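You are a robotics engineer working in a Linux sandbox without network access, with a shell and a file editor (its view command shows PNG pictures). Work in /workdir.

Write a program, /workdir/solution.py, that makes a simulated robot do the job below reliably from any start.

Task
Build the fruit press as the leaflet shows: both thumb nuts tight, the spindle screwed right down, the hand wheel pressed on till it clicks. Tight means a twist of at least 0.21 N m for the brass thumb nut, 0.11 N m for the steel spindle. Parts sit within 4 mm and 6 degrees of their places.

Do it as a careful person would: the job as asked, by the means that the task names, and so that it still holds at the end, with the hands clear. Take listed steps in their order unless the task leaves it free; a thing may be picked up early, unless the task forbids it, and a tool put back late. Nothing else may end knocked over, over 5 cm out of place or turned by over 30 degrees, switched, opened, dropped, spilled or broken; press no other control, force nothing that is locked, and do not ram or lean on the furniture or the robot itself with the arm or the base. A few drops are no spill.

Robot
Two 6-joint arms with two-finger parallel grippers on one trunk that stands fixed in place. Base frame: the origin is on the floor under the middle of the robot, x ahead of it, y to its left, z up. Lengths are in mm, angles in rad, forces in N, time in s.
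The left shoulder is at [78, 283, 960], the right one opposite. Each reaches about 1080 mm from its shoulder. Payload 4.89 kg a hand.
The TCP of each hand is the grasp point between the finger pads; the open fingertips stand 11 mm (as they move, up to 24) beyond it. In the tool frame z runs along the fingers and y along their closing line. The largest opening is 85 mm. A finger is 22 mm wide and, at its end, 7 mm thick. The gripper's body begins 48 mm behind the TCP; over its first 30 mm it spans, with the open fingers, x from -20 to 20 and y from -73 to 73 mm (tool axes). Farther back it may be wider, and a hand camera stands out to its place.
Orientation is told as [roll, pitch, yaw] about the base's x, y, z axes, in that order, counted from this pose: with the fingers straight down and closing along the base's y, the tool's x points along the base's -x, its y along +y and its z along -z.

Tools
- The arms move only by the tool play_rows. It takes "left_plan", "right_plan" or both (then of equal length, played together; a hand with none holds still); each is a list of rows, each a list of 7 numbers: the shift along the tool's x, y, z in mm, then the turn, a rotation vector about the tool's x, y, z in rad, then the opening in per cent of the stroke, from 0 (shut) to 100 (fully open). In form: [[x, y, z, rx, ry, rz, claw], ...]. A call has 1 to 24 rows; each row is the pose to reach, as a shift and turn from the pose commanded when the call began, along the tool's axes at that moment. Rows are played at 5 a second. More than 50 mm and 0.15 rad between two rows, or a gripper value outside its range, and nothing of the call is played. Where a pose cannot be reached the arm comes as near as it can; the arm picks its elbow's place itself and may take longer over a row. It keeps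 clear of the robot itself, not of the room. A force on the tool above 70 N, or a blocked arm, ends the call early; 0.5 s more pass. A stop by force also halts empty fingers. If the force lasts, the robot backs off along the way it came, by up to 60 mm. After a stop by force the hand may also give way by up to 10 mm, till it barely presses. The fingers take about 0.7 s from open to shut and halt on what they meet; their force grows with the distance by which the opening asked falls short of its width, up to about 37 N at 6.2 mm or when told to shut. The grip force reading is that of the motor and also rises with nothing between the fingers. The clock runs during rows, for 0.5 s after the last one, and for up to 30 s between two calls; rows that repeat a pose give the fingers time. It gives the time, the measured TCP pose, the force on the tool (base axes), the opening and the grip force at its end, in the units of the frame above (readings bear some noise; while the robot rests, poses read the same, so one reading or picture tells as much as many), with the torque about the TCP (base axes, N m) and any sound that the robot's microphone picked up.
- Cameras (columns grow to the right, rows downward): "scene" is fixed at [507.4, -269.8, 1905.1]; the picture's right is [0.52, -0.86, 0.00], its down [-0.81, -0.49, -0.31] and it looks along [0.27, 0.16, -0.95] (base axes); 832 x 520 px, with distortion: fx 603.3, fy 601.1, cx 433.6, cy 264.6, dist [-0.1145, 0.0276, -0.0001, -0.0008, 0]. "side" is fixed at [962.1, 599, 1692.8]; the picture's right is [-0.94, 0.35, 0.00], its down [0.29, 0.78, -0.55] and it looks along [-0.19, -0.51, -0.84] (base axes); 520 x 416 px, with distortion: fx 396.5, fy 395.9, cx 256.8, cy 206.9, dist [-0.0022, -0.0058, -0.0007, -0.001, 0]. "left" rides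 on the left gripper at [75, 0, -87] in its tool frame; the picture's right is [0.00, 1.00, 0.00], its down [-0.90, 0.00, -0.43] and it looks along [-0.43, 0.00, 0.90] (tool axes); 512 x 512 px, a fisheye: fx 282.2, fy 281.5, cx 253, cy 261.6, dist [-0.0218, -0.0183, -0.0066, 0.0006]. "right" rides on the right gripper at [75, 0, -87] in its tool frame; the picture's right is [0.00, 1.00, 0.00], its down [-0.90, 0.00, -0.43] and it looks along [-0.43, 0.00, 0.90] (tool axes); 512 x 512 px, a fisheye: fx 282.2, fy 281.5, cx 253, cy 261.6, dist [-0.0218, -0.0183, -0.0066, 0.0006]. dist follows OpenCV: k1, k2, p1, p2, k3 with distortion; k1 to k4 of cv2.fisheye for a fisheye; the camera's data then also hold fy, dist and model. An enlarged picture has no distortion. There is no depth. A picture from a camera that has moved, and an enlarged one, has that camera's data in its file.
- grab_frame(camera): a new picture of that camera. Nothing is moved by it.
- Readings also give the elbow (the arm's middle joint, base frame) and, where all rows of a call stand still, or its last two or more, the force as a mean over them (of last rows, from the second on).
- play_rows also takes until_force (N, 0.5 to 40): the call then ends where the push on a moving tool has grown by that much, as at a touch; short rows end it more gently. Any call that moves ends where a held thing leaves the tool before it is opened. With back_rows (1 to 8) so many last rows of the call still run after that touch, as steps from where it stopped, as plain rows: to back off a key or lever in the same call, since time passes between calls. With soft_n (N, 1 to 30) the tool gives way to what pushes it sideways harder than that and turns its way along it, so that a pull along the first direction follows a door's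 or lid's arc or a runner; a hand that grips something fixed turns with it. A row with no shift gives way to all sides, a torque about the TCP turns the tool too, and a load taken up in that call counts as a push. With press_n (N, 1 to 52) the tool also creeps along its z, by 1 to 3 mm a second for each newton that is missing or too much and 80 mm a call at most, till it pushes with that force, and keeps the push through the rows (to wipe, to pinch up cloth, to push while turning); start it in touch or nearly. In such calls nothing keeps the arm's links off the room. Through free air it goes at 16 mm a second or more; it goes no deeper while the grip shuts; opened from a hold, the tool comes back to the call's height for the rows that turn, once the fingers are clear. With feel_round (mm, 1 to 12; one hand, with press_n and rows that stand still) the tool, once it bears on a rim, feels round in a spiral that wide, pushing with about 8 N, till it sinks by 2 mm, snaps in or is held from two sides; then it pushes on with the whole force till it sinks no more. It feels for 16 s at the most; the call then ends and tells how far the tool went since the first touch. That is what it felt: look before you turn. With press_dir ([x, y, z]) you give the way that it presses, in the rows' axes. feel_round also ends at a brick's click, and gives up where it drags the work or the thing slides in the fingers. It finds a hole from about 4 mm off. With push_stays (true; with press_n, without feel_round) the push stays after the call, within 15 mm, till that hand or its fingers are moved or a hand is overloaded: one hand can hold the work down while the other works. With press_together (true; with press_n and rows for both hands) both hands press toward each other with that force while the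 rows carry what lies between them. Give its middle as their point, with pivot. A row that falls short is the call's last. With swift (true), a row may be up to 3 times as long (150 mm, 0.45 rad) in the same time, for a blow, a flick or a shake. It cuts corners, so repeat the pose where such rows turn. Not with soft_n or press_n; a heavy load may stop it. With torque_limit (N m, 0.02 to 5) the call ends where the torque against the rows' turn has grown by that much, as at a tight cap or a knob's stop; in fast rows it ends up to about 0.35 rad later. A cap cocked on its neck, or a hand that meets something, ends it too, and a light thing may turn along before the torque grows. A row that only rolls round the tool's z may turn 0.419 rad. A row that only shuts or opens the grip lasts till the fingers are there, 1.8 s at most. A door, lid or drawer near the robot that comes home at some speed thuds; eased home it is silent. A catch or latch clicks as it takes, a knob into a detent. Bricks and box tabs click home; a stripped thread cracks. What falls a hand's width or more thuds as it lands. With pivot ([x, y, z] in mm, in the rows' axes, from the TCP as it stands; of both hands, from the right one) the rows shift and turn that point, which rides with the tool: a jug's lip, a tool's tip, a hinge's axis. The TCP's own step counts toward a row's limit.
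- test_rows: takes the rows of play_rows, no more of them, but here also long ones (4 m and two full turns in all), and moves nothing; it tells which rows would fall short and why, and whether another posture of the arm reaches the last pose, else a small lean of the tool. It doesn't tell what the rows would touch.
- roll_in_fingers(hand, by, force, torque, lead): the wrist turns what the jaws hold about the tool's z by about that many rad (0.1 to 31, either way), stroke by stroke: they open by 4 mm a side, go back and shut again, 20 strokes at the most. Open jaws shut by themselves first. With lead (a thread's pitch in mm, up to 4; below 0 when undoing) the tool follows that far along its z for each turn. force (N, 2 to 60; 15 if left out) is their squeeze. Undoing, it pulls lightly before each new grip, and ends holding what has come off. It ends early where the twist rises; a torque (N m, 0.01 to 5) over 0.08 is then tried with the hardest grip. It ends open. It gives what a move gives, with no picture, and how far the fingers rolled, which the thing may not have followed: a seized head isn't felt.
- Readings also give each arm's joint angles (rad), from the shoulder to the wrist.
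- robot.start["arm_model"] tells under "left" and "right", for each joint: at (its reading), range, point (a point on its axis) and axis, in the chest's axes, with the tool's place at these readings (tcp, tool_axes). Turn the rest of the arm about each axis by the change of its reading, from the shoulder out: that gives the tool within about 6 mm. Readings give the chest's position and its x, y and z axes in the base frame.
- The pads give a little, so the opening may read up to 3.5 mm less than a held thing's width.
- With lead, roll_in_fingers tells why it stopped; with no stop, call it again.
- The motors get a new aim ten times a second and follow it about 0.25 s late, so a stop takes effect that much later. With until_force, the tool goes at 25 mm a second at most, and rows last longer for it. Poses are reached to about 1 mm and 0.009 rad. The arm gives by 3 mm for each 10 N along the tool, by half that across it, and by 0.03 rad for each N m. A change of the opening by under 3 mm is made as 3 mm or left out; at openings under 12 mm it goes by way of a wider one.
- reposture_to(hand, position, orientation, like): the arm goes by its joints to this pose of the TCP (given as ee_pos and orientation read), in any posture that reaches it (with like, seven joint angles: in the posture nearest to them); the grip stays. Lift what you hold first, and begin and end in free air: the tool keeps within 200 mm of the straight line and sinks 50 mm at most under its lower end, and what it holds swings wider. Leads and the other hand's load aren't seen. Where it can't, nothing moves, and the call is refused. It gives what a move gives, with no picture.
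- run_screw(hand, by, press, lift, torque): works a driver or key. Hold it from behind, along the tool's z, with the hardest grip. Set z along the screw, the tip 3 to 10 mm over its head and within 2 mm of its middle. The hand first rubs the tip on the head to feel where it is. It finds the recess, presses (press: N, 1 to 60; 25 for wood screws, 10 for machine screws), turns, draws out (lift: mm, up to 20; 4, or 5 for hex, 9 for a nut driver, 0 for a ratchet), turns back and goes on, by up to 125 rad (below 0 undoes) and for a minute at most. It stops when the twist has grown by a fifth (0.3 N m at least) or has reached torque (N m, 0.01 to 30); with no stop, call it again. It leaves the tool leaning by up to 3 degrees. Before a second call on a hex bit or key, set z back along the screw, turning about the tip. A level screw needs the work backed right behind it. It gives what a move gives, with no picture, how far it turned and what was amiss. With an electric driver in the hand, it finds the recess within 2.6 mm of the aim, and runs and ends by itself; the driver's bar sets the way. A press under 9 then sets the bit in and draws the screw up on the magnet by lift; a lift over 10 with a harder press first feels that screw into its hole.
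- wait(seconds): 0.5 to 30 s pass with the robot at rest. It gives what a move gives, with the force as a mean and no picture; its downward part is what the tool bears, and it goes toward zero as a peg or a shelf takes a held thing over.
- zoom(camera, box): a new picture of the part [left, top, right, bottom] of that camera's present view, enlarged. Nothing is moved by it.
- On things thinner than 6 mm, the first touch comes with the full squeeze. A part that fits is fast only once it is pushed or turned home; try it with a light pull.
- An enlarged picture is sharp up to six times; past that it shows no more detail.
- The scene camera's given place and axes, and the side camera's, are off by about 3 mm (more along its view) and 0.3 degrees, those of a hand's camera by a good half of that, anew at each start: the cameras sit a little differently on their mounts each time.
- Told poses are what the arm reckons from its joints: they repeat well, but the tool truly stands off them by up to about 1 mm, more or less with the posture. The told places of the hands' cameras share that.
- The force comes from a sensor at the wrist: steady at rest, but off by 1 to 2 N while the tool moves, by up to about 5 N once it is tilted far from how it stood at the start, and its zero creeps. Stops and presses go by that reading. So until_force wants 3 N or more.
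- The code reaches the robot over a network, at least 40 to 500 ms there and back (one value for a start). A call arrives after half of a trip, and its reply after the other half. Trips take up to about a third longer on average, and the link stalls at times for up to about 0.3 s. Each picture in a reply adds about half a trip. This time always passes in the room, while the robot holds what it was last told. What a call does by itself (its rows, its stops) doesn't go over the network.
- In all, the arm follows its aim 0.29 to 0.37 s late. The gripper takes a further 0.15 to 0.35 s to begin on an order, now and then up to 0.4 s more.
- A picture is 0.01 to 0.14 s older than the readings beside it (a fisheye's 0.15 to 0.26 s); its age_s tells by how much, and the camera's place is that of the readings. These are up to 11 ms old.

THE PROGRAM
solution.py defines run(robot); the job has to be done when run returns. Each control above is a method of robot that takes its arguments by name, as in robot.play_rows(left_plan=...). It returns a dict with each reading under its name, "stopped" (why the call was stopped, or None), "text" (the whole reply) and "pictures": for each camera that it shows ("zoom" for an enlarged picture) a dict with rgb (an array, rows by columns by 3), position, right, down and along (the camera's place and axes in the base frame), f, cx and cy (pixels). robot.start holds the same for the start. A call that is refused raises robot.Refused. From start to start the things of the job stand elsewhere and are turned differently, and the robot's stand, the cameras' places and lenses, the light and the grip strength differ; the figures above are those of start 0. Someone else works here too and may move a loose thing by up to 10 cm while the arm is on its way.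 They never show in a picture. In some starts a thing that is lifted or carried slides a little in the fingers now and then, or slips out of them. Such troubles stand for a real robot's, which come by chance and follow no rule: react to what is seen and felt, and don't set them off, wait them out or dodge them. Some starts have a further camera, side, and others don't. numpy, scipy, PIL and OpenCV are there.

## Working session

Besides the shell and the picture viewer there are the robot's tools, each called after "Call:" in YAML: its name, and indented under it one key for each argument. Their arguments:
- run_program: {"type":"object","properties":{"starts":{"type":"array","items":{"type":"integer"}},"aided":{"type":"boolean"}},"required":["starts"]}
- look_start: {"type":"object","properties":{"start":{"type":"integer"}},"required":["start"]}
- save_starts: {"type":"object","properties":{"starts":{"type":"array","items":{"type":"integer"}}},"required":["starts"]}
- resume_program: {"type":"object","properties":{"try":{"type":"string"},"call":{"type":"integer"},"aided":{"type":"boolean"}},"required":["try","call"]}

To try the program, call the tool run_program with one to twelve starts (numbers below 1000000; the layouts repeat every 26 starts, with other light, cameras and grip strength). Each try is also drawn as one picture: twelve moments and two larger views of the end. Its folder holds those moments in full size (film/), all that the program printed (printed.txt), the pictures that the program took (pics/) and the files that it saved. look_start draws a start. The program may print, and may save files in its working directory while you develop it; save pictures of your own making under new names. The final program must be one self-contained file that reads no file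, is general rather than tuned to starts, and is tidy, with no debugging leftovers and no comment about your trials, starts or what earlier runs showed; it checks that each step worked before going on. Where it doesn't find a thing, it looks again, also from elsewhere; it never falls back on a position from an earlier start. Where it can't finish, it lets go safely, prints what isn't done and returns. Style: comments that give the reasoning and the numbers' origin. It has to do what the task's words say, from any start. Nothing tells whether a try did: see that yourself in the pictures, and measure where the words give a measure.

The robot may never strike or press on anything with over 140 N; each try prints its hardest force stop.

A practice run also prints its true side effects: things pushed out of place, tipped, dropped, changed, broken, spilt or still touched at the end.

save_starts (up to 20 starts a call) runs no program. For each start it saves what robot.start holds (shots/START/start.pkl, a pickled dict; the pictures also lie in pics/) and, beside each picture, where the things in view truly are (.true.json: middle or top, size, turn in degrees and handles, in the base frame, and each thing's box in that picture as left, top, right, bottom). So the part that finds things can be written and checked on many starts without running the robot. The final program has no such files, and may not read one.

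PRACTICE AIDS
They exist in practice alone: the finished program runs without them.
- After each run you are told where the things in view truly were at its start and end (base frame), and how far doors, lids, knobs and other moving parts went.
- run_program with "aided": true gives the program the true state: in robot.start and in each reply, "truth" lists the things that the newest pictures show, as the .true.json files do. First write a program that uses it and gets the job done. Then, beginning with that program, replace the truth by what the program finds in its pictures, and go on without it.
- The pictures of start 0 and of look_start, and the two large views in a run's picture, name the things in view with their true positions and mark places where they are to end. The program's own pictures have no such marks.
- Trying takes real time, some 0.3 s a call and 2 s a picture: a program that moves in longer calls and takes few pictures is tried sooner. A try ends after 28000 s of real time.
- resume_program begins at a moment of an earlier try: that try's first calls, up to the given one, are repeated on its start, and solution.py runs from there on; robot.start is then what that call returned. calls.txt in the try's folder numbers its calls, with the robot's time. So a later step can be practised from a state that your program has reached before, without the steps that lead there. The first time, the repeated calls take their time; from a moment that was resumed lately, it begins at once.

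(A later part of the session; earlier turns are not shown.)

```bash
cd /workdir && cat src/30_vision.py src/40_arm.py
```

```text
# ---------------------------------------------------------------- pictures

def sample(image, pixels):
    """Bilinear values at pixels (... x 2); zero outside the image."""
    flat = np.clip(pixels, -1e4, 1e4).reshape(-1, 2).astype(np.float32)
    padded = np.resize(flat, (len(flat) // 512 + 1, 512, 2))
    values = cv2.remap(image, padded, None, cv2.INTER_LINEAR)
    return values.reshape(-1, *image.shape[2:])[:len(flat)].reshape(*pixels.shape[:-1], *image.shape[2:])


def edge_field(image, blur, faint=1.2):
    """Per pixel (cos, sin) of twice the edge's direction, fading out under a slope of faint.

    All clear edges count alike, so that neither the light nor the colours matter.
    """
    dx, dy = (cv2.Sobel(image, cv2.CV_32F, k, 1 - k, scale=1 / 8) for k in (1, 0))
    xx, yy, xy = ((a * b).mean(2) for a, b in ((dx, dx), (dy, dy), (dx, dy)))
    power = xx + yy
    local = cv2.GaussianBlur(power, (0, 0), 2.5)    # dividing by it thins wide, soft edges
    field = np.dstack([xx - yy, 2 * xy]) / (0.6 * power + 0.4 * local + faint ** 2)[..., None]
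    return cv2.GaussianBlur(field, (0, 0), blur)


def doubled(tangents):
    """What edge_field gives on edges that run along these 2-D tangents."""
    t = unit(tangents)
    return np.stack([t[..., 1] ** 2 - t[..., 0] ** 2, -2 * t[..., 0] * t[..., 1]], -1)


def camera_pose(picture):
    T = pose(picture["position"])
    T[:3, :3] = Rotation.from_matrix(np.array([picture[k] for k in ("right", "down", "along")]).T).as_matrix()
    return T


def in_sight(shape, T, eye, others):
    """The edge points and tangents of a shape at T that neither it nor the others hide from the eye."""
    points, tangents = shape.outline(carry(inverse(T), eye))
    points, tangents = carry(T, points), tangents @ T[:3, :3].T
    for other, at, skin in [(shape, T, -0.45)] + [(*other, 0.8) for other in others]:
        shown = ~other.hides(carry(inverse(at), points), carry(inverse(at), eye), skin)
        points, tangents = points[shown], tangents[shown]
    return points, tangents


class View:
    """An undistorted picture with its camera; a hand's view also knows the tool's pose."""

    def __init__(self, rgb, camera, f, centre, known=None):
        self.rgb, self.f, self.centre = rgb, f, np.array(centre, float)
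        self.camera, self.tool, self.blockers = camera, None, []
        self.known = np.ones(rgb.shape[:2], np.float32) if known is None else known
        # The root evens out the grain and the contrast between dark and bright places.
        self.image = cv2.GaussianBlur(16 * np.sqrt(rgb.astype(np.float32)), (0, 0), 0.8)
        self.fields = {}

    @property
    def eye(self):
        return self.camera[:3, 3]

    def project(self, points):
        local = (points - self.eye) @ self.camera[:3, :3]
        return local[..., :2] / np.maximum(local[..., 2:], 1e-3) * self.f + self.centre

    def inside(self, pixels):
        return sample(self.known, pixels) > 0.99

    def pixel_size(self, point):
        return (point - self.eye) @ self.camera[:3, 2] / self.f

    def field(self, shrink):
        if shrink not in self.fields:
            small = cv2.resize(self.image, None, fx=1 / shrink, fy=1 / shrink, interpolation=cv2.INTER_AREA)
            self.fields[shrink] = edge_field(small, 0.8)
        return self.fields[shrink]

    def visible(self, shape, T, others=()):
        """The edge points and tangents of a shape at T that show in the picture."""
        points, tangents = in_sight(shape, T, self.eye, [*others, *self.blockers])
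        inside = self.inside(self.project(points))
        return points[inside], tangents[inside]

    def without(self, others):
        """The same view with these shapes blanked out, so that they are not taken for something else."""
        view = copy.copy(self)
        view.known = self.known.copy()
        for shape, T in others:
            for corners in shape.corners:
                points = carry(T, corners)
                if ((points - self.eye) @ self.camera[:3, 2]).min() > 20:
                    hull = cv2.convexHull(np.int32(self.project(points)))
                    cv2.fillConvexPoly(view.known, hull, 0)
                    cv2.polylines(view.known, [hull], True, 0, int(4 / self.pixel_size(points[0])) + 1)
        return view

    def plan(self, low, size, cell, z):
        """The picture laid flat on the plane at height z, with where it is known; rows run along y."""
        xs, ys = (low[k] + cell * np.arange(size[k]) for k in (0, 1))
        points = np.stack([*np.meshgrid(xs, ys), np.full(size[::-1], z)], -1)
        coarse = cell / self.pixel_size(points[size[1] // 2, size[0] // 2])
        image = cv2.GaussianBlur(self.image, (0, 0), coarse / 2.5) if coarse > 2 else self.image
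        pixels = self.project(points)
        return sample(image, pixels), cv2.erode(np.uint8(self.inside(pixels)), np.ones((5, 5)))


def stitch(pictures):
    """One view from enlarged pictures of one camera; they share its axes, but not their exposure."""
    f = np.median([p["f"] for p in pictures])
    boxes = np.array([(np.array([[0, 0], p["rgb"].shape[1::-1]]) - [p["cx"], p["cy"]]) * f / p["f"] for p in pictures])
    centre = -boxes[:, 0].min(0)
    size = tuple(int(n) for n in boxes[:, 1].max(0) + centre)
    total, weight = np.zeros((*size[::-1], 3), np.float32), np.zeros(size[::-1], np.float32)
    for p in pictures:
        scale = f / p["f"]
        warp = np.c_[scale * np.eye(2), centre - scale * np.array([p["cx"], p["cy"]])]
        ramps = [np.clip(np.minimum(np.arange(n), np.arange(n)[::-1]) - 2, 0, 40) for n in p["rgb"].shape[:2]]
        share = cv2.warpAffine(np.outer(*ramps).astype(np.float32), warp, size)
        tile = cv2.warpAffine(p["rgb"].astype(np.float32), warp, size)
        shared = (share > 0) & (weight > 0)
        if shared.sum() > 500:
            tile *= np.median(total[shared] / weight[shared, None] / np.maximum(tile[shared], 1), 0)
        total += tile * share[..., None]
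        weight += share
    known = cv2.erode(np.float32(weight > 0), np.ones((7, 7)))
    return View(total / np.maximum(weight, 1e-6)[..., None], camera_pose(pictures[0]), f, centre, known)


# ---------------------------------------------------------------- finding shapes in pictures

def spot(view, shape, rest, low, high, yaws=None, cell=2.0, count=6):
    """Likely poses, best first, of a shape that lies as in rest anywhere between low and high.

    Its edges are matched, height by height, with the picture laid flat at that height.
    """
    middle = np.r_[(np.array(low) + high) / 2, TABLE_Z]
    eye = carry(inverse(rest), Z * (view.eye[2] - TABLE_Z))
    points, tangents = shape.outline(eye)
    keep = ~shape.hides(points, eye, -0.45)
    points, tangents = carry(rest, points[keep]), tangents[keep] @ rest[:3, :3].T
    # Heights are lumped as far as the slant of the view allows: one cell of parallax.
    slant = (length(middle[:2] - view.eye[:2]) + length(np.subtract(high, low)) / 3) / (view.eye[2] - TABLE_Z)
    layers = np.round(points[:, 2] * slant / (2 * cell))
    half = int(length(points[:, :2]).max() / cell) + 2
    origin = np.array(low) - half * cell
    size = [cv2.getOptimalDFTSize(int((high[k] - low[k]) / cell) + 2 * half + 1) for k in (0, 1)]
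    spectra = {}
    for layer in np.unique(layers):
        flat, known = view.plan(origin, size, cell, TABLE_Z + points[layers == layer, 2].mean())
        spectra[layer] = cv2.dft(edge_field(flat, 0.7, 2.5) * known[..., None])
    if yaws is None:
        period = shape.period if rest[2, 2] > 0.9 else 2 * np.pi
        yaws = np.linspace(0, period, int(period * half / 2.5) + 1, endpoint=False)
    span = tuple(slice(half, half + int((high[k] - low[k]) / cell) + 1) for k in (1, 0))
    best = best_yaw = None
    for yaw in yaws:
        turn = upright(0, 0, 0, yaw)
        cells = np.round(carry(turn, points)[:, :2] / cell).astype(int)
        ways = doubled(carry(turn, tangents)[:, :2])
        total = 0
        for layer, spectrum in spectra.items():
            kernel, own = np.zeros_like(spectrum), layers == layer
            np.add.at(kernel, (cells[own, 1], cells[own, 0]), ways[own])
            total = total + cv2.mulSpectrums(spectrum, cv2.dft(kernel), 0, conjB=True)
        score = cv2.idft(total, flags=cv2.DFT_SCALE)[span][..., 0] / len(points)
        if best is None:
            best, best_yaw = score.copy(), np.full(score.shape, yaw)
        best_yaw[score > best] = yaw
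        best = np.maximum(best, score)
    rows, columns = np.nonzero(best >= cv2.dilate(best, np.ones((7, 7))))
    order = np.argsort(-best[rows, columns])[:count]
    return [upright(low[0] + cell * c, low[1] + cell * r, TABLE_Z, best_yaw[r, c]) @ rest
            for r, c in zip(rows[order], columns[order])]


def spot_ribbed(view, shape, rest, low, high):
    """The likeliest pose of a ribbed steel shape that lies as in rest, and how much it stands out (0 to 1).

    Steel mirrors the table, so its outline may be faint. But ribs and highlights fill its silhouette
    with fine detail, while the table and the shadows on it are smooth.
    """
    half = int(length(carry(rest, shape.hull)[:, :2]).max()) + 9        # all in cells of 1 mm
    size = [int(high[k] - low[k]) + 2 * half + 1 for k in (0, 1)]
    flat, known = view.plan(np.array(low) - half, size, 1.0, TABLE_Z + rest[2, 3])
    if not known.any():
        return None, 0.0
    detail = cv2.GaussianBlur(length(flat - cv2.GaussianBlur(flat, (0, 0), 1.0)) ** 2, (0, 0), 0.7)
    grain = np.median(detail[known > 0])
    busy = np.float32(known * detail / (detail + 3 * grain + 4))
    best = None, 0.0
    for yaw in np.radians(np.arange(0, 360, 5)):
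        inside = np.zeros((2 * half + 1, 2 * half + 1), np.uint8)
        for corners in shape.corners:
            points = carry(upright(half, half, 0, yaw) @ rest, corners)[:, :2]
            cv2.fillConvexPoly(inside, cv2.convexHull(np.int32(16 * points)), 1, shift=4)
        away = cv2.distanceTransform(1 - inside, cv2.DIST_L2, 5)
        around = (away > 2.5) & (away < 8)
        kernel = np.float32(inside / inside.sum() - around / around.sum())
        _, score, _, (column, row) = cv2.minMaxLoc(cv2.matchTemplate(busy, kernel, cv2.TM_CCORR))
        best = best_of([best, (upright(low[0] + column, low[1] + row, TABLE_Z, yaw) @ rest, score)])
    return best


def flows(view, points, frame):
    """Pixels that the points move per mm along, and per rad about, the frame's axes: n x 2 x 6."""
    axes, arms = frame[:3, :3].T, points - frame[:3, 3]
    moves = [np.broadcast_to(axis, points.shape) for axis in axes] + [np.cross(axis, arms) for axis in axes]
    pixels = view.project(points)
    return np.stack([(view.project(points + 1e-4 * move) - pixels) / 1e-4 for move in moves], -1)


def nudged(T, frame, change):
    return frame @ pose(change[:3], change[3:]) @ inverse(frame) @ T


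def settle(view, shape, T, frame, spans, others, shrink=16):
    """The best match on a grid of shifts and turns of the frame, within spans; coarse at first, then finer."""
    points, tangents = view.visible(shape, T, others)
    if len(points) < 12:
        return T
    thin = slice(None, None, len(points) // 250 + 1)
    points, tangents = points[thin], tangents[thin]
    ways = doubled(view.project(points + 0.1 * tangents) - view.project(points))
    reach = np.sqrt((flows(view, points, frame) ** 2).sum(1).mean(0)) * spans      # in pixels
    while shrink > 1 and np.prod(2 * np.floor(reach / (0.75 * shrink)) + 1) < 8000:
        shrink //= 2
    steps = np.floor(reach / (1.5 * shrink)).astype(int)
    grids = [np.arange(-n, n + 1) / max(n, 1) * span for n, span in zip(steps, spans)]
    shifts = np.array(list(itertools.product(*grids[:3]))) @ frame[:3, :3].T
    found = []
    for turn in itertools.product(*grids[3:]):
        turned = carry(nudged(np.eye(4), frame, np.r_[0, 0, 0, turn]), points)
        pixels = (view.project(turned + shifts[:, None]) + 0.5) / shrink - 0.5
        scores = (sample(view.field(shrink), pixels) * ways).sum(2).mean(1)
        found.append((scores.max(), np.r_[shifts[scores.argmax()] @ frame[:3, :3], turn]))
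    T = nudged(T, frame, max(found, key=lambda pair: pair[0])[1])
    return T if shrink == 1 else settle(view, shape, T, frame, spans / np.maximum(steps, 1), others, shrink // 2)


def nearest_edges(view, points, tangents, reach):
    """Each point's normal in the picture, how far along it an edge lies, and how clear that is (0 to 1)."""
    pixels = view.project(points)
    along = unit(view.project(points + 0.1 * tangents) - pixels)
    normals = along[:, ::-1] * [1, -1]
    offsets = np.arange(-reach - 1, reach + 1.01, 0.5)
    line = sum(sample(view.image, (pixels + k * along)[:, None] + offsets[:, None] * normals[:, None])
               for k in (-2, 0, 2)) / 3
    slope, offsets = length(line[:, 2:] - line[:, :-2]), offsets[1:-1]
    peak = (slope[:, 1:-1] >= slope[:, 2:]) & (slope[:, 1:-1] >= slope[:, :-2])
    k = np.argmax(peak * slope[:, 1:-1] * np.exp(-0.5 * (offsets[1:-1] / reach) ** 2), 1)
    n = np.arange(len(k))
    a, b, c = slope[n, k], slope[n, k + 1], slope[n, k + 2]
    offset = offsets[k + 1] + 0.25 * np.clip((a - c) / np.minimum(a - 2 * b + c, -1e-6), -2, 2)
    return normals, offset, peak[n, k] * b ** 2 / (b ** 2 + 16)


def fit(view, shape, T, spans, frame=None, others=()):
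    """The pose near T that fits the picture best, and the share of its edges that were found.

    spans are how far it may be off: three shifts and three turns of the frame (its own if none).
    """
    spans = np.array(spans, float)
    frame = T if frame is None else frame
    start = T
    T = settle(view, shape, T, frame, spans, others)
    for reach in (5, 3, 2):
        points, tangents = view.visible(shape, T, others)
        if len(points) < 12:
            return start, 0.0
        normals, offset, clear = nearest_edges(view, points, tangents, reach)
        slopes = np.einsum("ni,nik->nk", normals, flows(view, points, frame)) * spans
        moved = inverse(frame) @ T @ inverse(start) @ frame
        so_far = np.r_[moved[:3, 3], turn_of(moved)] / np.maximum(spans, 1e-9) * (spans > 0)
        change = np.zeros(6)
        for _ in range(6):
            # Neighbouring samples err together, so all of them count as 40, good to a pixel each.
            weight = clear / (1 + ((offset - slopes @ change) / (0.35 * reach)) ** 2) * min(1, 40 / len(points))
            change = np.linalg.solve(slopes.T * weight @ slopes + 4 * np.eye(6), slopes.T * weight @ offset - 4 * so_far)
        T = nudged(T, frame, change * spans)
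    points, tangents = view.visible(shape, T, others)
    if len(points) < 12:
        return start, 0.0
    tolerance = max(1.2, shape.slop / view.pixel_size(T[:3, 3]))
    _, offset, clear = nearest_edges(view, points, tangents, max(5, int(2 * tolerance)))
    # An edge that is seen end-on has all its samples in one spot, and counts for little.
    broadside = np.minimum(0.3, length(np.cross(tangents, unit(points - view.eye))))
    return T, float(np.average(clear / (1 + (offset / tolerance) ** 4), weights=broadside + 1e-6))


def best_of(fits):
    return max(fits, key=lambda pair: pair[1])


def refit(view, shape, T, spans, frame, others, rivals, doubt=0.0):
    """As fit. A fit that starts from one of the rival poses is believed only if it is clearly better.

    With doubt it has to be better by so much more where it is turned by 0.04 rad or over.
    """
    near = fit(view, shape, T, spans, frame, others)
    far = best_of(fit(view, shape, rival, spans, frame, others) for rival in rivals)
    for _ in range(2):      # a fit keeps somewhat near its start
        far = fit(view, shape, far[0], spans, frame, others)
    turned = min(1, length(turn_of(inverse(near[0]) @ far[0])) / 0.04)
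    return far if far[1] > near[1] + 0.05 + doubt * turned else near


# ---------------------------------------------------------------- the arms

# Link lengths, from the joints' axes in robot.start["arm_model"].
UPPER_ARM, FOREARM, WRIST_SIDE, WRIST_LINK, TOOL_LENGTH = 425.0, 392.0, 127.0, 100.0, 242.0
ROLL_LIMIT = 3.0        # the last joint ends at 3.05
ROW_MM, ROW_RAD, MAX_ROWS = 40.0, 0.13, 20      # under play_rows' limits, and under half a turn a call


def tool_axes(facing, lean=0.0):
    """The tool turned so that its camera looks toward facing, the fingers leaning that way by lean."""
    return pose(turn=facing * Z) @ pose(turn=-lean * Y) @ pose(turn=np.pi * Y)


class Arm:
    """One arm: what it reaches, how it moves, and its camera."""

    def __init__(self, robot, side):
        self.robot, self.side = robot, side
        self.sign = 1 if side == "left" else -1
        start = robot.start
        self.base = np.array(start["chest position"]) + start["arm_model"][side]["point"][0]
        self.lens = (start["pictures"].get(side) or robot.grab_frame(camera=side)["pictures"][side])
        self.mount = CAMERA
        self.bias, self.biases = np.zeros(3), []    # from the pose readings to the camera's steadier ones
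        self.sag = 0.0                              # how much lower the tool truly is than it is told
        self.reply = start
        self.aim = self.measured                    # the commanded pose, from which rows are counted
        self.opening = self.gap
        self.adrift = False                         # a stop or a press has left the aim uncertain
        self.held, self.hold = None, None           # the thing in the fingers and its pose in tool axes
        self.slid = 0.0                             # how far it has slid there
        self.width = FULL_GAP - 10                  # of what the fingers last went for
        self.parking = pose((340, self.sign * 560, 1050)) @ tool_axes(0)    # out of the cameras' way

    # -- readings

    @property
    def measured(self):
        T = pose(self.reply[self.side + "_ee_pos"] + self.bias - self.sag * Z)
        T[:3, :3] = Rotation.from_euler("xyz", self.reply[self.side + "_orientation"]).as_matrix() * [-1, 1, -1]
        return T

    @property
    def gap(self):
        return self.reply[self.side + "_finger_gap"]

    @property
    def grips(self):
        """Whether the fingers are shut on that width; the pads give by up to 3.5 mm."""
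        return self.opening == 0 and -4 < self.gap - self.width < 2.5

    @property
    def force(self):
        return np.array(self.reply[self.side + "_wrist_force"])

    @property
    def torque(self):
        return np.array(self.reply[self.side + "_ft_torque"])

    # -- kinematics, in the posture the arms start in: elbow up, wrist ahead

    def _wrist(self, place, along):
        """The wrist's middle from the base, the normal of the arm's plane, and the last link's way."""
        wrist = place - TOOL_LENGTH * along - self.base
        swing = np.arctan2(wrist[1], wrist[0]) + self.sign * np.arcsin(min(1, WRIST_SIDE / length(wrist[:2])))
        normal = heading(swing + np.pi / 2)
        return wrist, normal, unit(np.cross(along, normal))

    def roll(self, T):
        """The last joint's angle at this tool pose."""
        link = self._wrist(T[:3, 3], T[:3, 2])[2]
        return np.arctan2(T[:3, 1] @ link, -T[:3, 0] @ link)

    def spare(self, T):
        """By how many mm the arm is short of full stretch; below 0 where it cannot take the pose."""
        wrist, normal, link = self._wrist(T[:3, 3], T[:3, 2])
        stretch = length(wrist - WRIST_LINK * link + self.sign * WRIST_SIDE * normal)
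        if abs(T[:3, 2] @ normal) > 0.92 or abs(self.roll(T)) > ROLL_LIMIT or stretch < 200:
            return -100.0
        return UPPER_ARM + FOREARM - stretch

    def joints(self, T):
        """Middles of the balls, 58 mm in radius, that cover the wrist and the end of the forearm."""
        wrist, normal, link = self._wrist(T[:3, 3], T[:3, 2])
        second = wrist - WRIST_LINK * link
        first = second + self.sign * WRIST_SIDE * normal
        stretch = min(length(first), UPPER_ARM + FOREARM - 1)
        bend = np.arccos((UPPER_ARM ** 2 + stretch ** 2 - FOREARM ** 2) / (2 * UPPER_ARM * stretch))
        elbow = carry(pose(turn=-bend * normal), UPPER_ARM * unit(first))
        chain = [wrist, second, first, first + 0.6 * (elbow - first)]
        return self.base + np.vstack([np.linspace(a, b, 4) for a, b in zip(chain, chain[1:])])

    def between(self, A, B, mm=ROW_MM, rad=ROW_RAD):
        """Poses from A (left out) to B on a straight line, the last joint never passing its stop."""
        rolls = self.roll(A), self.roll(B)
        swing = np.arccos(np.clip(A[:3, 2] @ B[:3, 2], -1, 1))
        count = int(max(length(B[:3, 3] - A[:3, 3]) / mm, swing / rad, abs(rolls[1] - rolls[0]) / rad)) + 1
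        while True:
            poses = [A]
            for s in np.arange(1, count) / count:
                T = pose(A[:3, 3] + s * (B[:3, 3] - A[:3, 3]))
                along = unit(A[:3, 2] + s * (B[:3, 2] - A[:3, 2]))
                link = self._wrist(T[:3, 3], along)[2]
                x = carry(pose(turn=(rolls[0] + s * (rolls[1] - rolls[0])) * along), -link)
                T[:3, :3] = np.c_[x, np.cross(along, x), along]
                poses.append(T)
            poses.append(B)
            if count > 150 or all(length(turn_of(inverse(a) @ b)) < 1.1 * rad for a, b in zip(poses, poses[1:])):
                return poses[1:]
            count += 1 + count // 4

    def within_reach(self, T, spare=14.0):
        """T, drawn toward the arm's base as far as it has to be."""
        for _ in range(8):
            short = spare - self.spare(T)
            if short <= 0 or short > 100 + spare - 1e-6:
                break
            T = shifted(T, unit((self.base - T[:3, 3]) * [1, 1, 0]) * (short + 1))
        return T

    def farthest(self, T, way, most):
        """T shifted along a way by as much as the arm reaches, up to most."""
        steps = (shifted(T, by * way) for by in np.linspace(most, 0, int(most / 5) + 2))
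        return next((step for step in steps if self.spare(step) > 5), T)

    # -- moving

    def rows(self, poses):
        steps = [inverse(self.aim) @ T for T in poses]
        share = float(np.clip(100 * self.opening / 85, 0, 100))
        return [[*map(float, step[:3, 3]), *map(float, turn_of(step)), share] for step in steps]

    def heard(self, reply, aim=None):
        """Takes in a reply; aim is the commanded pose if the call ran through freely."""
        self.reply = reply
        if aim is None:
            self.aim, self.adrift = self.measured, True
        else:
            self.aim = aim

    def play(self, poses, **options):
        """Plays the poses as rows; gives why it stopped, or None."""
        for first in range(0, len(poses), MAX_ROWS):
            part = poses[first:first + MAX_ROWS]
            reply = self.robot.play_rows(**{self.side + "_plan": self.rows(part)}, **options)
            yielding = "press_n" in options or "soft_n" in options
            self.heard(reply, None if reply["stopped"] or yielding else part[-1])
            if reply["stopped"]:
                return reply["stopped"]
        return None

    def move(self, *goals, mm=ROW_MM, rad=ROW_RAD, **options):
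        """Goes to the goals in turn. The arm lags by two rows, so it waits that long at each."""
        poses = [self.aim]
        for goal in goals:
            poses += self.between(poses[-1], goal, mm, rad) + [goal] * 2
        return self.play(poses[1:], **options)

    def free_move(self, *goals, **options):
        """A move through free air. The pose read at its end tells where the aim truly is."""
        stopped = self.move(*goals, **options)
        if stopped:
            raise Trouble(f"the {self.side} arm was stopped on its way: {stopped}")
        # A reading errs by 0.3 mm, so a sure aim takes over only a quarter of the difference.
        miss = inverse(self.aim) @ self.measured
        share = 1.0 if self.adrift or length(miss[:3, 3]) > 1.5 else 0.25
        self.aim, self.adrift = self.aim @ pose(share * miss[:3, 3], share * turn_of(miss)), False

    def set_gap(self, opening, rows=4):
        self.opening = opening
        return self.play([self.aim] * rows)

    # -- its camera

    def look(self, groups, margin):
        """A view made of one enlarged picture for each group of points, with a margin round them."""
        view = self._view([self._zoom(carry(inverse(self.aim @ self.mount), points), margin) for points in groups])
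        self.aim, self.adrift = view.tool, False    # moves are counted from where the picture was truly taken
        return view

    def _zoom(self, local, margin):
        off_axis = np.minimum(np.arctan2(length(local[:, :2]), local[:, 2]), 0.85)
        pixels = self.lens["f"] * off_axis[:, None] * unit(local[:, :2]) + [self.lens["cx"], self.lens["cy"]]
        border = self.lens["f"] * margin / length(local)[:, None]
        low, high = (pixels - border).min(0), (pixels + border).max(0)
        half = max(43, (high - low).max() / 2)      # past six times, a box of 86 pixels, a picture gains nothing
        box = np.clip([(low + high) / 2 - half, (low + high) / 2 + half], 0, self.lens["rgb"].shape[1::-1])
        return self.robot.zoom(camera=self.side, box=[int(edge) for edge in box.ravel()])["pictures"]["zoom"]

    def _view(self, pictures):
        first = pictures[0]
        view = stitch(pictures) if len(pictures) > 1 else \
            View(first["rgb"], camera_pose(first), first["f"], (first["cx"], first["cy"]))
        told = view.camera @ inverse(CAMERA)
        view.tool = shifted(told, -self.sag * Z)
        view.camera = view.tool @ self.mount
        view.blockers = [(gripper_shape(self.gap), view.tool)]
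        miss = told[:3, 3] - self.reply[self.side + "_ee_pos"]
        if length(miss) < 2.5:
            self.biases.append(miss)
            self.bias = np.median(self.biases, 0)
        return view

    def level(self, excess):
        """Takes in that a thing of known height showed this much too high: the arm is lower than it was thought."""
        excess = np.clip(self.sag + excess, -3, 3) - self.sag
        self.sag += excess
        self.aim = shifted(self.aim, -excess * Z)

    def calibrate(self):
        """The camera sits some 2 mm off its told place; its picture of the open pads tells how."""
        pads = pads_shape()
        local = carry(inverse(CAMERA), pads.edges[:, :3])
        view = self._view([self._zoom(local[side * local[:, 0] > 0], 7.0) for side in (1, -1)])
        view.camera, view.blockers = CAMERA, []
        T, _ = fit(view, pads, np.eye(4), [6, 6, 6, 0, 0, 0])
        T, quality = fit(view, pads, T, [1.5, 1.5, 1.5, 0.004, 0.004, 0.004])
        if quality > 0.55:
            self.mount = inverse(T) @ CAMERA
        return quality > 0.55
```

```bash
cd /workdir && cat src/50_bench.py src/60_plan.py
```

```text
# ---------------------------------------------------------------- what stands on the table

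# The ways a part can rest on a flat top, each with the middle of its footprint at the origin.
STANDING = np.eye(4)
# The spindle lies level on its collar, or tipped by 13 degrees on the collar's edge and its tip.
RESTS = {"spindle": [pose((-SPINDLE_H / 2, 0, COLLAR_R), Y * np.pi / 2), pose((-32, 0, 4.1), Y * np.radians(77))],
         "stave": [pose((0, STAVE_H / 2, 4), X * np.pi / 2), pose((-STAVE_H / 2, 0, 15), Y * np.pi / 2), STANDING]}
# The share of its edges that a thing must show. Bare table gives under 0.2, clutter up to 0.4.
SEEN, FOUND = 0.3, 0.43
BALL = 58.0         # the radius of the arm's wrist joints


class Thing:
    def __init__(self, kind, T):
        self.kind, self.shape, self.T = kind, SHAPES[kind], T
        self.holder = None      # the rack or block that it stands in, or the pan once it is fitted
        self.astray = False     # it may not be where T says
        self.trip = []          # the pose and holder that it was last taken from, and those that it was meant for

    @property
    def fitted(self):
        return self.holder is not None and self.holder.kind == "pan"

    @property
    def middle(self):
        return carry(self.T, np.mean(self.shape.bounds, 0))


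def alike(shape, T):
    """The poses that look like T; for a round part, one every 15 degrees. A stave's ends are alike too."""
    step = shape.period or np.pi / 12
    ends = [T, T @ pose(STAVE_H * Z, X * np.pi)] if shape is SHAPES["stave"] else [T]
    return [end @ upright(0, 0, 0, step * k) for end in ends for k in range(round(2 * np.pi / step))]


def enlarged(robot, camera):
    """The table's region in a fixed camera's enlarged pictures, at about 1 mm a pixel."""
    lens = robot.start["pictures"][camera]
    frame = np.array(lens["rgb"].shape[1::-1])
    xs, ys = np.meshgrid(np.arange(540, 1260, 30), np.arange(-800, 640, 30))
    local = carry(inverse(camera_pose(lens)), np.c_[xs.ravel(), ys.ravel(), np.full(xs.size, TABLE_Z)])
    local = local[length(local[:, :2]) < 1.1 * local[:, 2]]
    matrix = np.array([[lens["f"], 0, lens["cx"]], [0, lens["fy"], lens["cy"]], [0, 0, 1]])
    pixels = cv2.projectPoints(local, np.zeros(3), np.zeros(3), matrix, np.array(lens["dist"], float))[0][:, 0]
    pixels = pixels[((pixels > 0) & (pixels < frame)).all(1)]
    size = frame * min(1, 0.9 * lens["f"] / np.median(local[:, 2]))
    low = np.minimum(pixels.min(0), frame - size)
    high = np.maximum(low, pixels.max(0) - size)
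    corners = itertools.product(*(np.linspace(a, b, int(np.ceil((b - a) / (0.9 * s))) + 1)
                                  for a, b, s in zip(low, high, size)))
    boxes = [[int(edge) for edge in (*corner, *(corner + size))] for corner in corners
             if (np.abs(pixels - corner - size / 2) < 0.45 * size).all(1).any()]
    return stitch([robot.zoom(camera=camera, box=box)["pictures"]["zoom"] for box in boxes])


def search(view, shape, rests, low, high, yaws=None, cell=2.0):
    """The best pose of a shape resting between low and high, and the share of its edges that show."""
    if shape is SHAPES["spindle"]:
        T, quality = spot_ribbed(view, shape, rests[0], low, high)
        if quality < SEEN:
            return None, quality
        place = T @ inverse(rests[0])       # its edges then tell how it rests
        return best_of(fit(view, shape, place @ rest, [3, 3, 0, 0, 0, 0.08], place) for rest in rests)[0], quality
    best = None, 0.0
    for rest in rests:
        reach = length(carry(rest, shape.edges[:, :3])[:, :2]).max()
        turn = min(0.15, 4 * cell / reach) if shape.period or rest[2, 2] < 0.9 else 0
        for rank, T in enumerate(spot(view, shape, rest, low, high, yaws, cell)):
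            T, quality = fit(view, shape, T, [3 * cell, 3 * cell, 0, 0, 0, turn], pose((T @ inverse(rest))[:3, 3]))
            shown = len(view.visible(shape, T)[0]) / len(shape.outline(carry(inverse(T), view.eye))[0])
            # A few edges fit by chance; so do the poorer matches of the coarse search.
            best = best_of([best, (T, quality * min(1, shown + 0.4) - 0.02 * rank)])
    return best


class Bench:
    """The table and the things on it."""

    def __init__(self):
        self.table = None
        self.things = []
        self.tried = collections.Counter()      # how often a thing was gone for with an arm and a grip

    def all(self, kind):
        return [thing for thing in self.things if thing.kind == kind]

    def one(self, kind):
        return self.all(kind)[0]

    def loose(self, kind):
        return [thing for thing in self.all(kind) if not thing.fitted]

    def shapes(self, *but, near=None):
        return [(thing.shape, thing.T) for thing in self.things
                if thing not in but and (near is None or length(thing.middle[:2] - near[:2]) < 260)]

    def add(self, kind, T, holder=None):
        self.things.append(Thing(kind, T))
        self.things[-1].holder = holder
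        return self.things[-1]

    def put(self, thing, T):
        """Moves a thing in the plan, with all that stands in it."""
        for other in self.things:
            if other.holder is thing:
                self.put(other, T @ inverse(thing.T) @ other.T)
        thing.T = T

    def holes(self, thing):
        """The free holes that a thing could stand in, each with its rack or block."""
        holder, places = {"stave": ("rack", RACK_SLOTS), "spindle": ("block", [BLOCK_HOLE])}.get(thing.kind, (None, []))
        taken = [other.T for other in self.all(thing.kind) if other is not thing and other.holder]
        return [(stand.T @ place, stand) for stand in self.all(holder) for place in places
                if not stand.astray and all(apart(stand.T @ place, T) > 10 for T in taken)]

    def on_table(self, points, margin):
        return (np.abs(carry(inverse(self.table), points)[..., :2]) < TABLE_HALF - margin).all()

    # -- finding things

    def find(self, view, kind, but=()):
        """The likeliest pose of one more thing of this kind on the table, and the share of its edges that show."""
        low, high = self.table[:2, 3] - TABLE_HALF + 12, self.table[:2, 3] + TABLE_HALF - 12
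        if view.tool is not None:       # a hand's view covers only what is below it
            low, high = np.maximum(low, view.eye[:2] - 300), np.minimum(high, view.eye[:2] + 380)
        view = view.without(self.shapes(*but) + view.blockers + [(SHAPES["table"], self.table)])
        yaws = np.arange(-0.6, 0.6, 0.03) if kind == "print" else None        # the leaflet faces the robot
        cell = {"print": 4.0, "pan": 4.0}.get(kind, 2.0)
        T, quality = search(view, SHAPES[kind], RESTS.get(kind, [STANDING]), low, high, yaws, cell)
        note("find", kind, T, quality)
        return T, quality

    def survey(self, views):
        """Finds everything, the large things first; takes further views only while something is missing."""
        missing = ["pan", "full rack", "full rack", "ring", "hoop", "bar", "print", "wheel", "plate", "block",
                   "nut", "nut", "spindle"]
        for view in views:
            if self.table is None:
                # The table stands square before the robot, its front edge within arm's reach.
                T, quality = search(view, SHAPES["table"], [STANDING], (800, -400), (1200, 400), [0], 5.0)
                if quality < SEEN:
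                    continue
                self.table = T
            missing = [kind for kind in missing if not self._enter(view, kind)]
            if not missing:
                return
        if missing != ["print"]:
            raise Trouble("not found on the table: " + ", ".join(missing))

    def _enter(self, view, kind):
        if kind == "spindle":
            for block in self.all("block"):
                T, quality = fit(view, SHAPES[kind], block.T @ BLOCK_HOLE, [3, 3, 0, 0, 0, 0], others=self.shapes())
                note("spindle in block", quality)
                if quality > FOUND:
                    return self.add(kind, block.T @ BLOCK_HOLE, block)
        T, quality = self.find(view, kind)
        if quality < (SEEN if kind == "print" else FOUND):
            return None
        if kind == "full rack":
            rack = self.add("rack", T)
            return [self.add("stave", T @ slot, rack) for slot in RACK_SLOTS]
        return self.add("leaflet" if kind == "print" else kind, T)

    def resurvey(self, views):
        """Finds again whatever is astray or no longer shows in its place, the large things first."""
        lost = None
        for view in views:
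            if lost is None:
                lost = [thing for thing in self.things if thing.astray or not self._stays(view, thing)]
            for thing in sorted(lost, key=lambda thing: -np.ptp(thing.shape.hull, axis=0)[:2].max()):
                if self._relocate(view, thing, lost):
                    lost.remove(thing)
            note("lost", [thing.kind for thing in lost])
            if not lost:
                return
        for thing in lost:
            if thing.fitted:
                print(f"The {thing.kind} was felt to go home, but no camera shows it clearly.")
                thing.astray = False
        if any(thing.astray for thing in lost):
            raise Trouble("not found again: " + ", ".join(thing.kind for thing in lost if thing.astray))

    def _match(self, view, thing, T):
        """The pose near T in which a thing shows best, and how well."""
        middle = carry(T, np.mean(thing.shape.bounds, 0))
        T, quality = fit(view, thing.shape, T, [6, 6, 0, 0, 0, 0.05], pose(middle), self.shapes(thing))
        keep(thing.kind, view, thing.shape, T, self.shapes(thing), quality, thing.T)
        return T, quality

    def _stays(self, view, thing):
        """Whether a thing shows in its place. A rack that has slid along itself would, but its staves would not."""
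        if thing.kind == "leaflet" or thing.holder:
            return True
        if thing.kind == "rack" and any(stave.astray and stave.holder is thing for stave in self.all("stave")):
            return False
        T, quality = self._match(view, thing, thing.T)
        return quality > FOUND and (thing.kind == "pan" or apart(T, thing.T) < 4.5)

    def _relocate(self, view, thing, lost):
        """Takes the best match of these: where it was or was bound for, a hole to stand in, the open table."""
        places = [(thing.T, thing.holder), *thing.trip[1:], *self.holes(thing)]
        matches = [(self._match(view, thing, T)[1], T, holder) for T, holder in places]
        T, quality = self.find(view, thing.kind, lost + [other for other in self.things if other.holder is thing])
        if T is not None and (apart(T, thing.T) > 3 or not thing.holder):
            # Of the poses that look alike, the one nearest its old one keeps what stands in it in the right holes.
            matches.append((quality, max(alike(thing.shape, T), key=lambda T: (T * thing.T)[:3, :3].sum()), None))
        quality, T, holder = max(matches, key=lambda match: match[0])
        if quality < FOUND:
            return False
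        self.put(thing, T)
        thing.holder, thing.astray = holder, False
        return True

    # -- keeping clear

    def clearance(self, arm, T, gap, but=(), load=np.zeros((0, 3)), limit=20.0):
        """The room round the fingertips, and round the rest of the hand, its load's points and the wrist."""
        skin = gripper_shape(gap).skin
        tips = skin[:, 2] > -5
        groups = carry(T, skin[tips]), carry(T, np.vstack([skin[~tips], load])), arm.joints(T)
        things = [thing for thing in self.things if thing not in but]
        boxes = np.reshape([carry(thing.T, thing.shape.hull) for thing in things], (-1, 8, 3))
        lows, highs = boxes.min(1), boxes.max(1)
        rooms = []
        for points, radius in zip(groups, (0, 0, BALL)):
            low, high = points.min(0), points.max(0)
            room = min(limit + radius, low[2] - TABLE_Z)
            for k in np.nonzero(((lows < high + room) & (highs > low - room)).all(1))[0]:
                room = things[k].shape.distance(carry(inverse(things[k].T), points), room)
            rooms.append(room - radius)
        return rooms[0], min(rooms[1:])


# ---------------------------------------------------------------- choosing grips and ways

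# Where each part may be pinched: the point between the pads, the way the camera looks, the width
# there, and the lowest that a fingertip may go. That is 2.5 mm over what the part stands on or,
# for the ring, over the pan's octagon; for the wheel over its spokes. Later entries are second
# choices: the shallow ones keep a leaning finger over the next stave, or the knuckles over the pan's rim.
PINCHES = {
    "ring": [((0, SLOT_R, 12), 0, 18, 7.6)],
    "stave": [((x, 0, STAVE_H - 13), 0, 8, STAVE_H - 27) for x in (0, -7, 7)]
    + [((0, 0, STAVE_H - 13), np.pi / 2, 30, STAVE_H - 27), ((0, 0, STAVE_H - 5), 0, 8, STAVE_H - 11)],
    "hoop": [((0, 51.3, 9), 0, 19, 2.5)],
    "plate": [((0, 0, PLATE_H - 14), 0, 18, PLATE_H - 30)],
    "bar": [((0, 0, 12), 0, 28, 2.5), ((0, 0, 15), 0, 28, 10.0)],
    "nut": [((0, 0, 9.5), 0, 29, 3.0)],
    "spindle": [((0, 0, 45), 0, 26, COLLAR_LOW + 1.5)],
    "wheel": [((0, 0, 17), 0, 25, 10.0)],
}
LEANS = np.radians([0, 15, -15, 30, -30, 45, -45, 60, -60, 72, -72])
CROSSWISE = np.radians([90, -90, 108, -108, 125, -125])     # these serve only to lay a lying part elsewhere
SLACK = 10.0        # the fingers come and go this much wider than the part
LOOK_FROM = 60.0    # from this far back the camera sees a part over the fingertips
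LEAVE_BY = 28.0     # and this far back the tips are well clear of it
CLEAR_TOP = TABLE_Z + PLATE_H + 12      # above every loose part, wherever someone may have put it
NO_WAY = 1e3


class Grip:
    """How a hand holds a part: the tool's pose in the part's frame."""

    def __init__(self, point, facing, width, depth, lean, slant, second):
        # A slanting pad dips a corner: it is 11 mm from its middle to its side.
        bite = np.clip((depth - 11 * np.sin(slant)) / np.cos(slant), -5.0 if depth < 3 else 1.0, 14.0)
        self.pose = pose(point) @ tool_axes(facing, lean) @ pose((bite - fingertip(width)) * Z)
        self.width, self.lean = width, lean
        self.cost = (lean / 0.5) ** 2 + 0.3 * (lean > 0) + 0.8 * second


@functools.cache
def grips(kind, lying):
    """The grips in which the hand touches the part with nothing but its pads, the plainest first."""
    found = []
    leans = [*LEANS, *CROSSWISE] if lying else LEANS
    for (rank, (point, facing, width, lowest)), lean in itertools.product(enumerate(PINCHES[kind]), leans):
        depth, slant = point[2] - lowest, abs(lean)
        if lying:
            depth, slant = carry(RESTS[kind][0], point)[2] - 1.8, abs(np.pi / 2 - slant)
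        for flip in (0, np.pi) if point[0] or point[1] else (0,):
            grip = Grip(point, facing + flip, width, depth, lean, min(slant, 1.4), rank > 0)
            hand = gripper_shape(width + SLACK).skin
            if min(SHAPES[kind].distance(carry(back(grip.pose, by), hand), 3.0) for by in (0, 15, 30)) > 2:
                found.append(grip)
    return sorted(found, key=lambda grip: grip.cost)


def back(T, by):
    return T @ pose(-by * Z)


def reach_cost(arm, tool, rise, retreat):
    """How awkward it is for the arm to take this pose, to rise from it and to draw back from it."""
    if abs(tool[2, 1]) > 0.15 or tool[2, 2] > -0.25:    # the fingers close level and point down
        return NO_WAY
    if abs(arm.roll(tool)) > ROLL_LIMIT - 0.2:          # a closer look may ask for another turn
        return NO_WAY
    spare = min(arm.spare(T) for T in (tool, shifted(tool, rise * Z), back(tool, retreat)))
    return 4 * np.exp(-spare / 15) + 0.25 * abs(arm.roll(tool)) if spare > 5 else NO_WAY


def room_cost(bench, arm, thing, tool, width, rise):
    """How tight it is round the open hand on its way in and out, and round the shut one as it rises."""
    checks = [(back(tool, by), width + SLACK) for by in (0, 15, 35, LOOK_FROM)]
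    checks += [(shifted(tool, up * Z), width) for up in np.linspace(0, rise, int(rise / 15) + 2)[1:]]
    tips, rest = np.inf, np.inf
    for T, gap in checks:
        tips, rest = np.minimum((tips, rest), bench.clearance(arm, T, gap, (thing,), limit=12.0))
        if tips < 1.0 or rest < 2.5:
            return NO_WAY
    return 3 * np.exp(-tips / 1.5) + 14 * np.exp(-rest / 3.5) - 0.45    # nothing at the limit


def best_station(bench, arm, thing, T, grip, rise, limit, retreat=LEAVE_BY):
    """Of the poses that look like T the easiest with this grip, after its cost; None from limit on."""
    best = limit, None
    costs = [(reach_cost(arm, variant @ grip.pose, rise, retreat), variant) for variant in alike(thing.shape, T)]
    for cost, variant in sorted(costs, key=lambda pair: pair[0]):
        if cost + 0.3 < best[0]:        # a smaller gain is not worth the reckoning
            cost += room_cost(bench, arm, thing, variant @ grip.pose, grip.width, rise)
            best = min(best, (cost, variant), key=lambda pair: pair[0])
    return best


def depth_in(holder):
    """How deep things stand in a holder; in the pan it is the rim's height over the floor."""
    return {"rack": RACK_H - 8, "block": BLOCK_H - 6, "pan": 13}.get(holder and holder.kind, 0)


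def lift_of(thing):
    """How far a thing goes straight up to be free."""
    return depth_in(thing.holder) + 12


@dataclasses.dataclass
class Transfer:
    """One hand's way of bringing a thing from start to goal."""
    arm: Arm
    thing: Thing
    grip: Grip
    start: np.ndarray
    goal: np.ndarray

    def passable(self, bench, rise):
        """Whether there are routes to the thing, with it to the goal, and away from there."""
        arm, grip = self.arm, self.grip
        take, leave = self.start @ grip.pose, self.goal @ grip.pose
        legs = ((shifted(take, lift_of(self.thing) * Z), shifted(leave, rise * Z), grip.width, self.thing, inverse(grip.pose)),
                (arm.parking, back(take, LOOK_FROM), grip.width + SLACK),
                (arm.farthest(leave, -leave[:3, 2], LOOK_FROM), arm.parking, grip.width + SLACK))
        return all(plan_route(bench, arm, *leg) for leg in legs)


def plan_transfer(bench, arms, things, goal, rise, square=False):
    """The easiest Transfer of one of the things to a goal that it comes down on from rise above, or None.

    With square the tool's z must be the part's axis, as it has to be for screwing.
    """
    best, ends, limit = None, {}, 40.0
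    for rank, thing in enumerate(things):
        for grip, arm in itertools.product(grips(thing.kind, tilt_of(thing.T) > 1), arms):
            # The first things are preferred, and a way that has not failed yet.
            left = limit - grip.cost - 0.5 * rank - 2 * bench.tried[thing, arm, grip]
            if left <= 0 or square and grip.lean:
                continue
            if (grip, arm) not in ends:
                ends[grip, arm] = best_station(bench, arm, thing, goal, grip, rise, limit - grip.cost)
            leave, end = ends[grip, arm]
            if end is not None and leave < left:
                take, start = best_station(bench, arm, thing, thing.T, grip, lift_of(thing), left - leave, LOOK_FROM)
                plan = Transfer(arm, thing, grip, start, end)
                if start is not None and plan.passable(bench, rise):
                    best, limit = plan, limit + take + leave - left
    note("cost", limit)
    return best


def plan_route(bench, arm, start, goal, gap, load=None, hold=None):
    """Waypoints to a goal: up, across at the lowest height that is clear, and down; None if there is no way."""
    skin = carry(hold, load.shape.skin) if load else np.zeros((0, 3))
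    outline = np.vstack([gripper_shape(gap).skin, skin])

    def room(T):
        return min(bench.clearance(arm, T, gap, [load], skin, 12.0))

    def free(waypoints, need):
        poses = [T for A, B in zip(waypoints, waypoints[1:]) for T in arm.between(A, B, 10.0, 0.07)]
        return all(arm.spare(T) > 3 for T in poses) and all(room(T) >= need for T in poses[::-1])

    def climb(T, z):
        """Straight up as far as the arm reaches, the rest of the way slanting toward its base."""
        rise = max(0, z - T[2, 3])
        return [T, arm.farthest(T, Z, rise), arm.within_reach(shifted(T, rise * Z), 6.0)]

    needs = [min(3.0, room(T) - 0.5) for T in (start, goal)]
    if apart(start, goal) < 40 and free([start, goal], min(needs)):
        return [goal]
    floor = max(T[2, 3] + CLEAR_TOP - carry(T, outline)[:, 2].min() for T in (start, goal))
    across = np.cross(unit((goal - start)[:3, 3] * [1, 1, 0]), Z)
    for z in np.arange(floor, 1160, 15):
        up, down = climb(start, z), climb(goal, z)[::-1]
        if min(room(up[-1]), room(down[0])) < 11 or not (free(up, needs[0]) and free(down, needs[1])):
            continue
        line = arm.between(up[-1], down[0], 5.0, 0.05)
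        detours = [[arm.within_reach(shifted(line[len(line) // 2], side * across))] for side in (0, 80, -80, 160, -160)]
        for via in [[], *detours]:
            if free([up[-1], *via, down[0]], 11.0):
                route = up + via + down
                return [B for A, B in zip(route, route[1:]) if not np.allclose(A, B, atol=0.01)]
    return None
```

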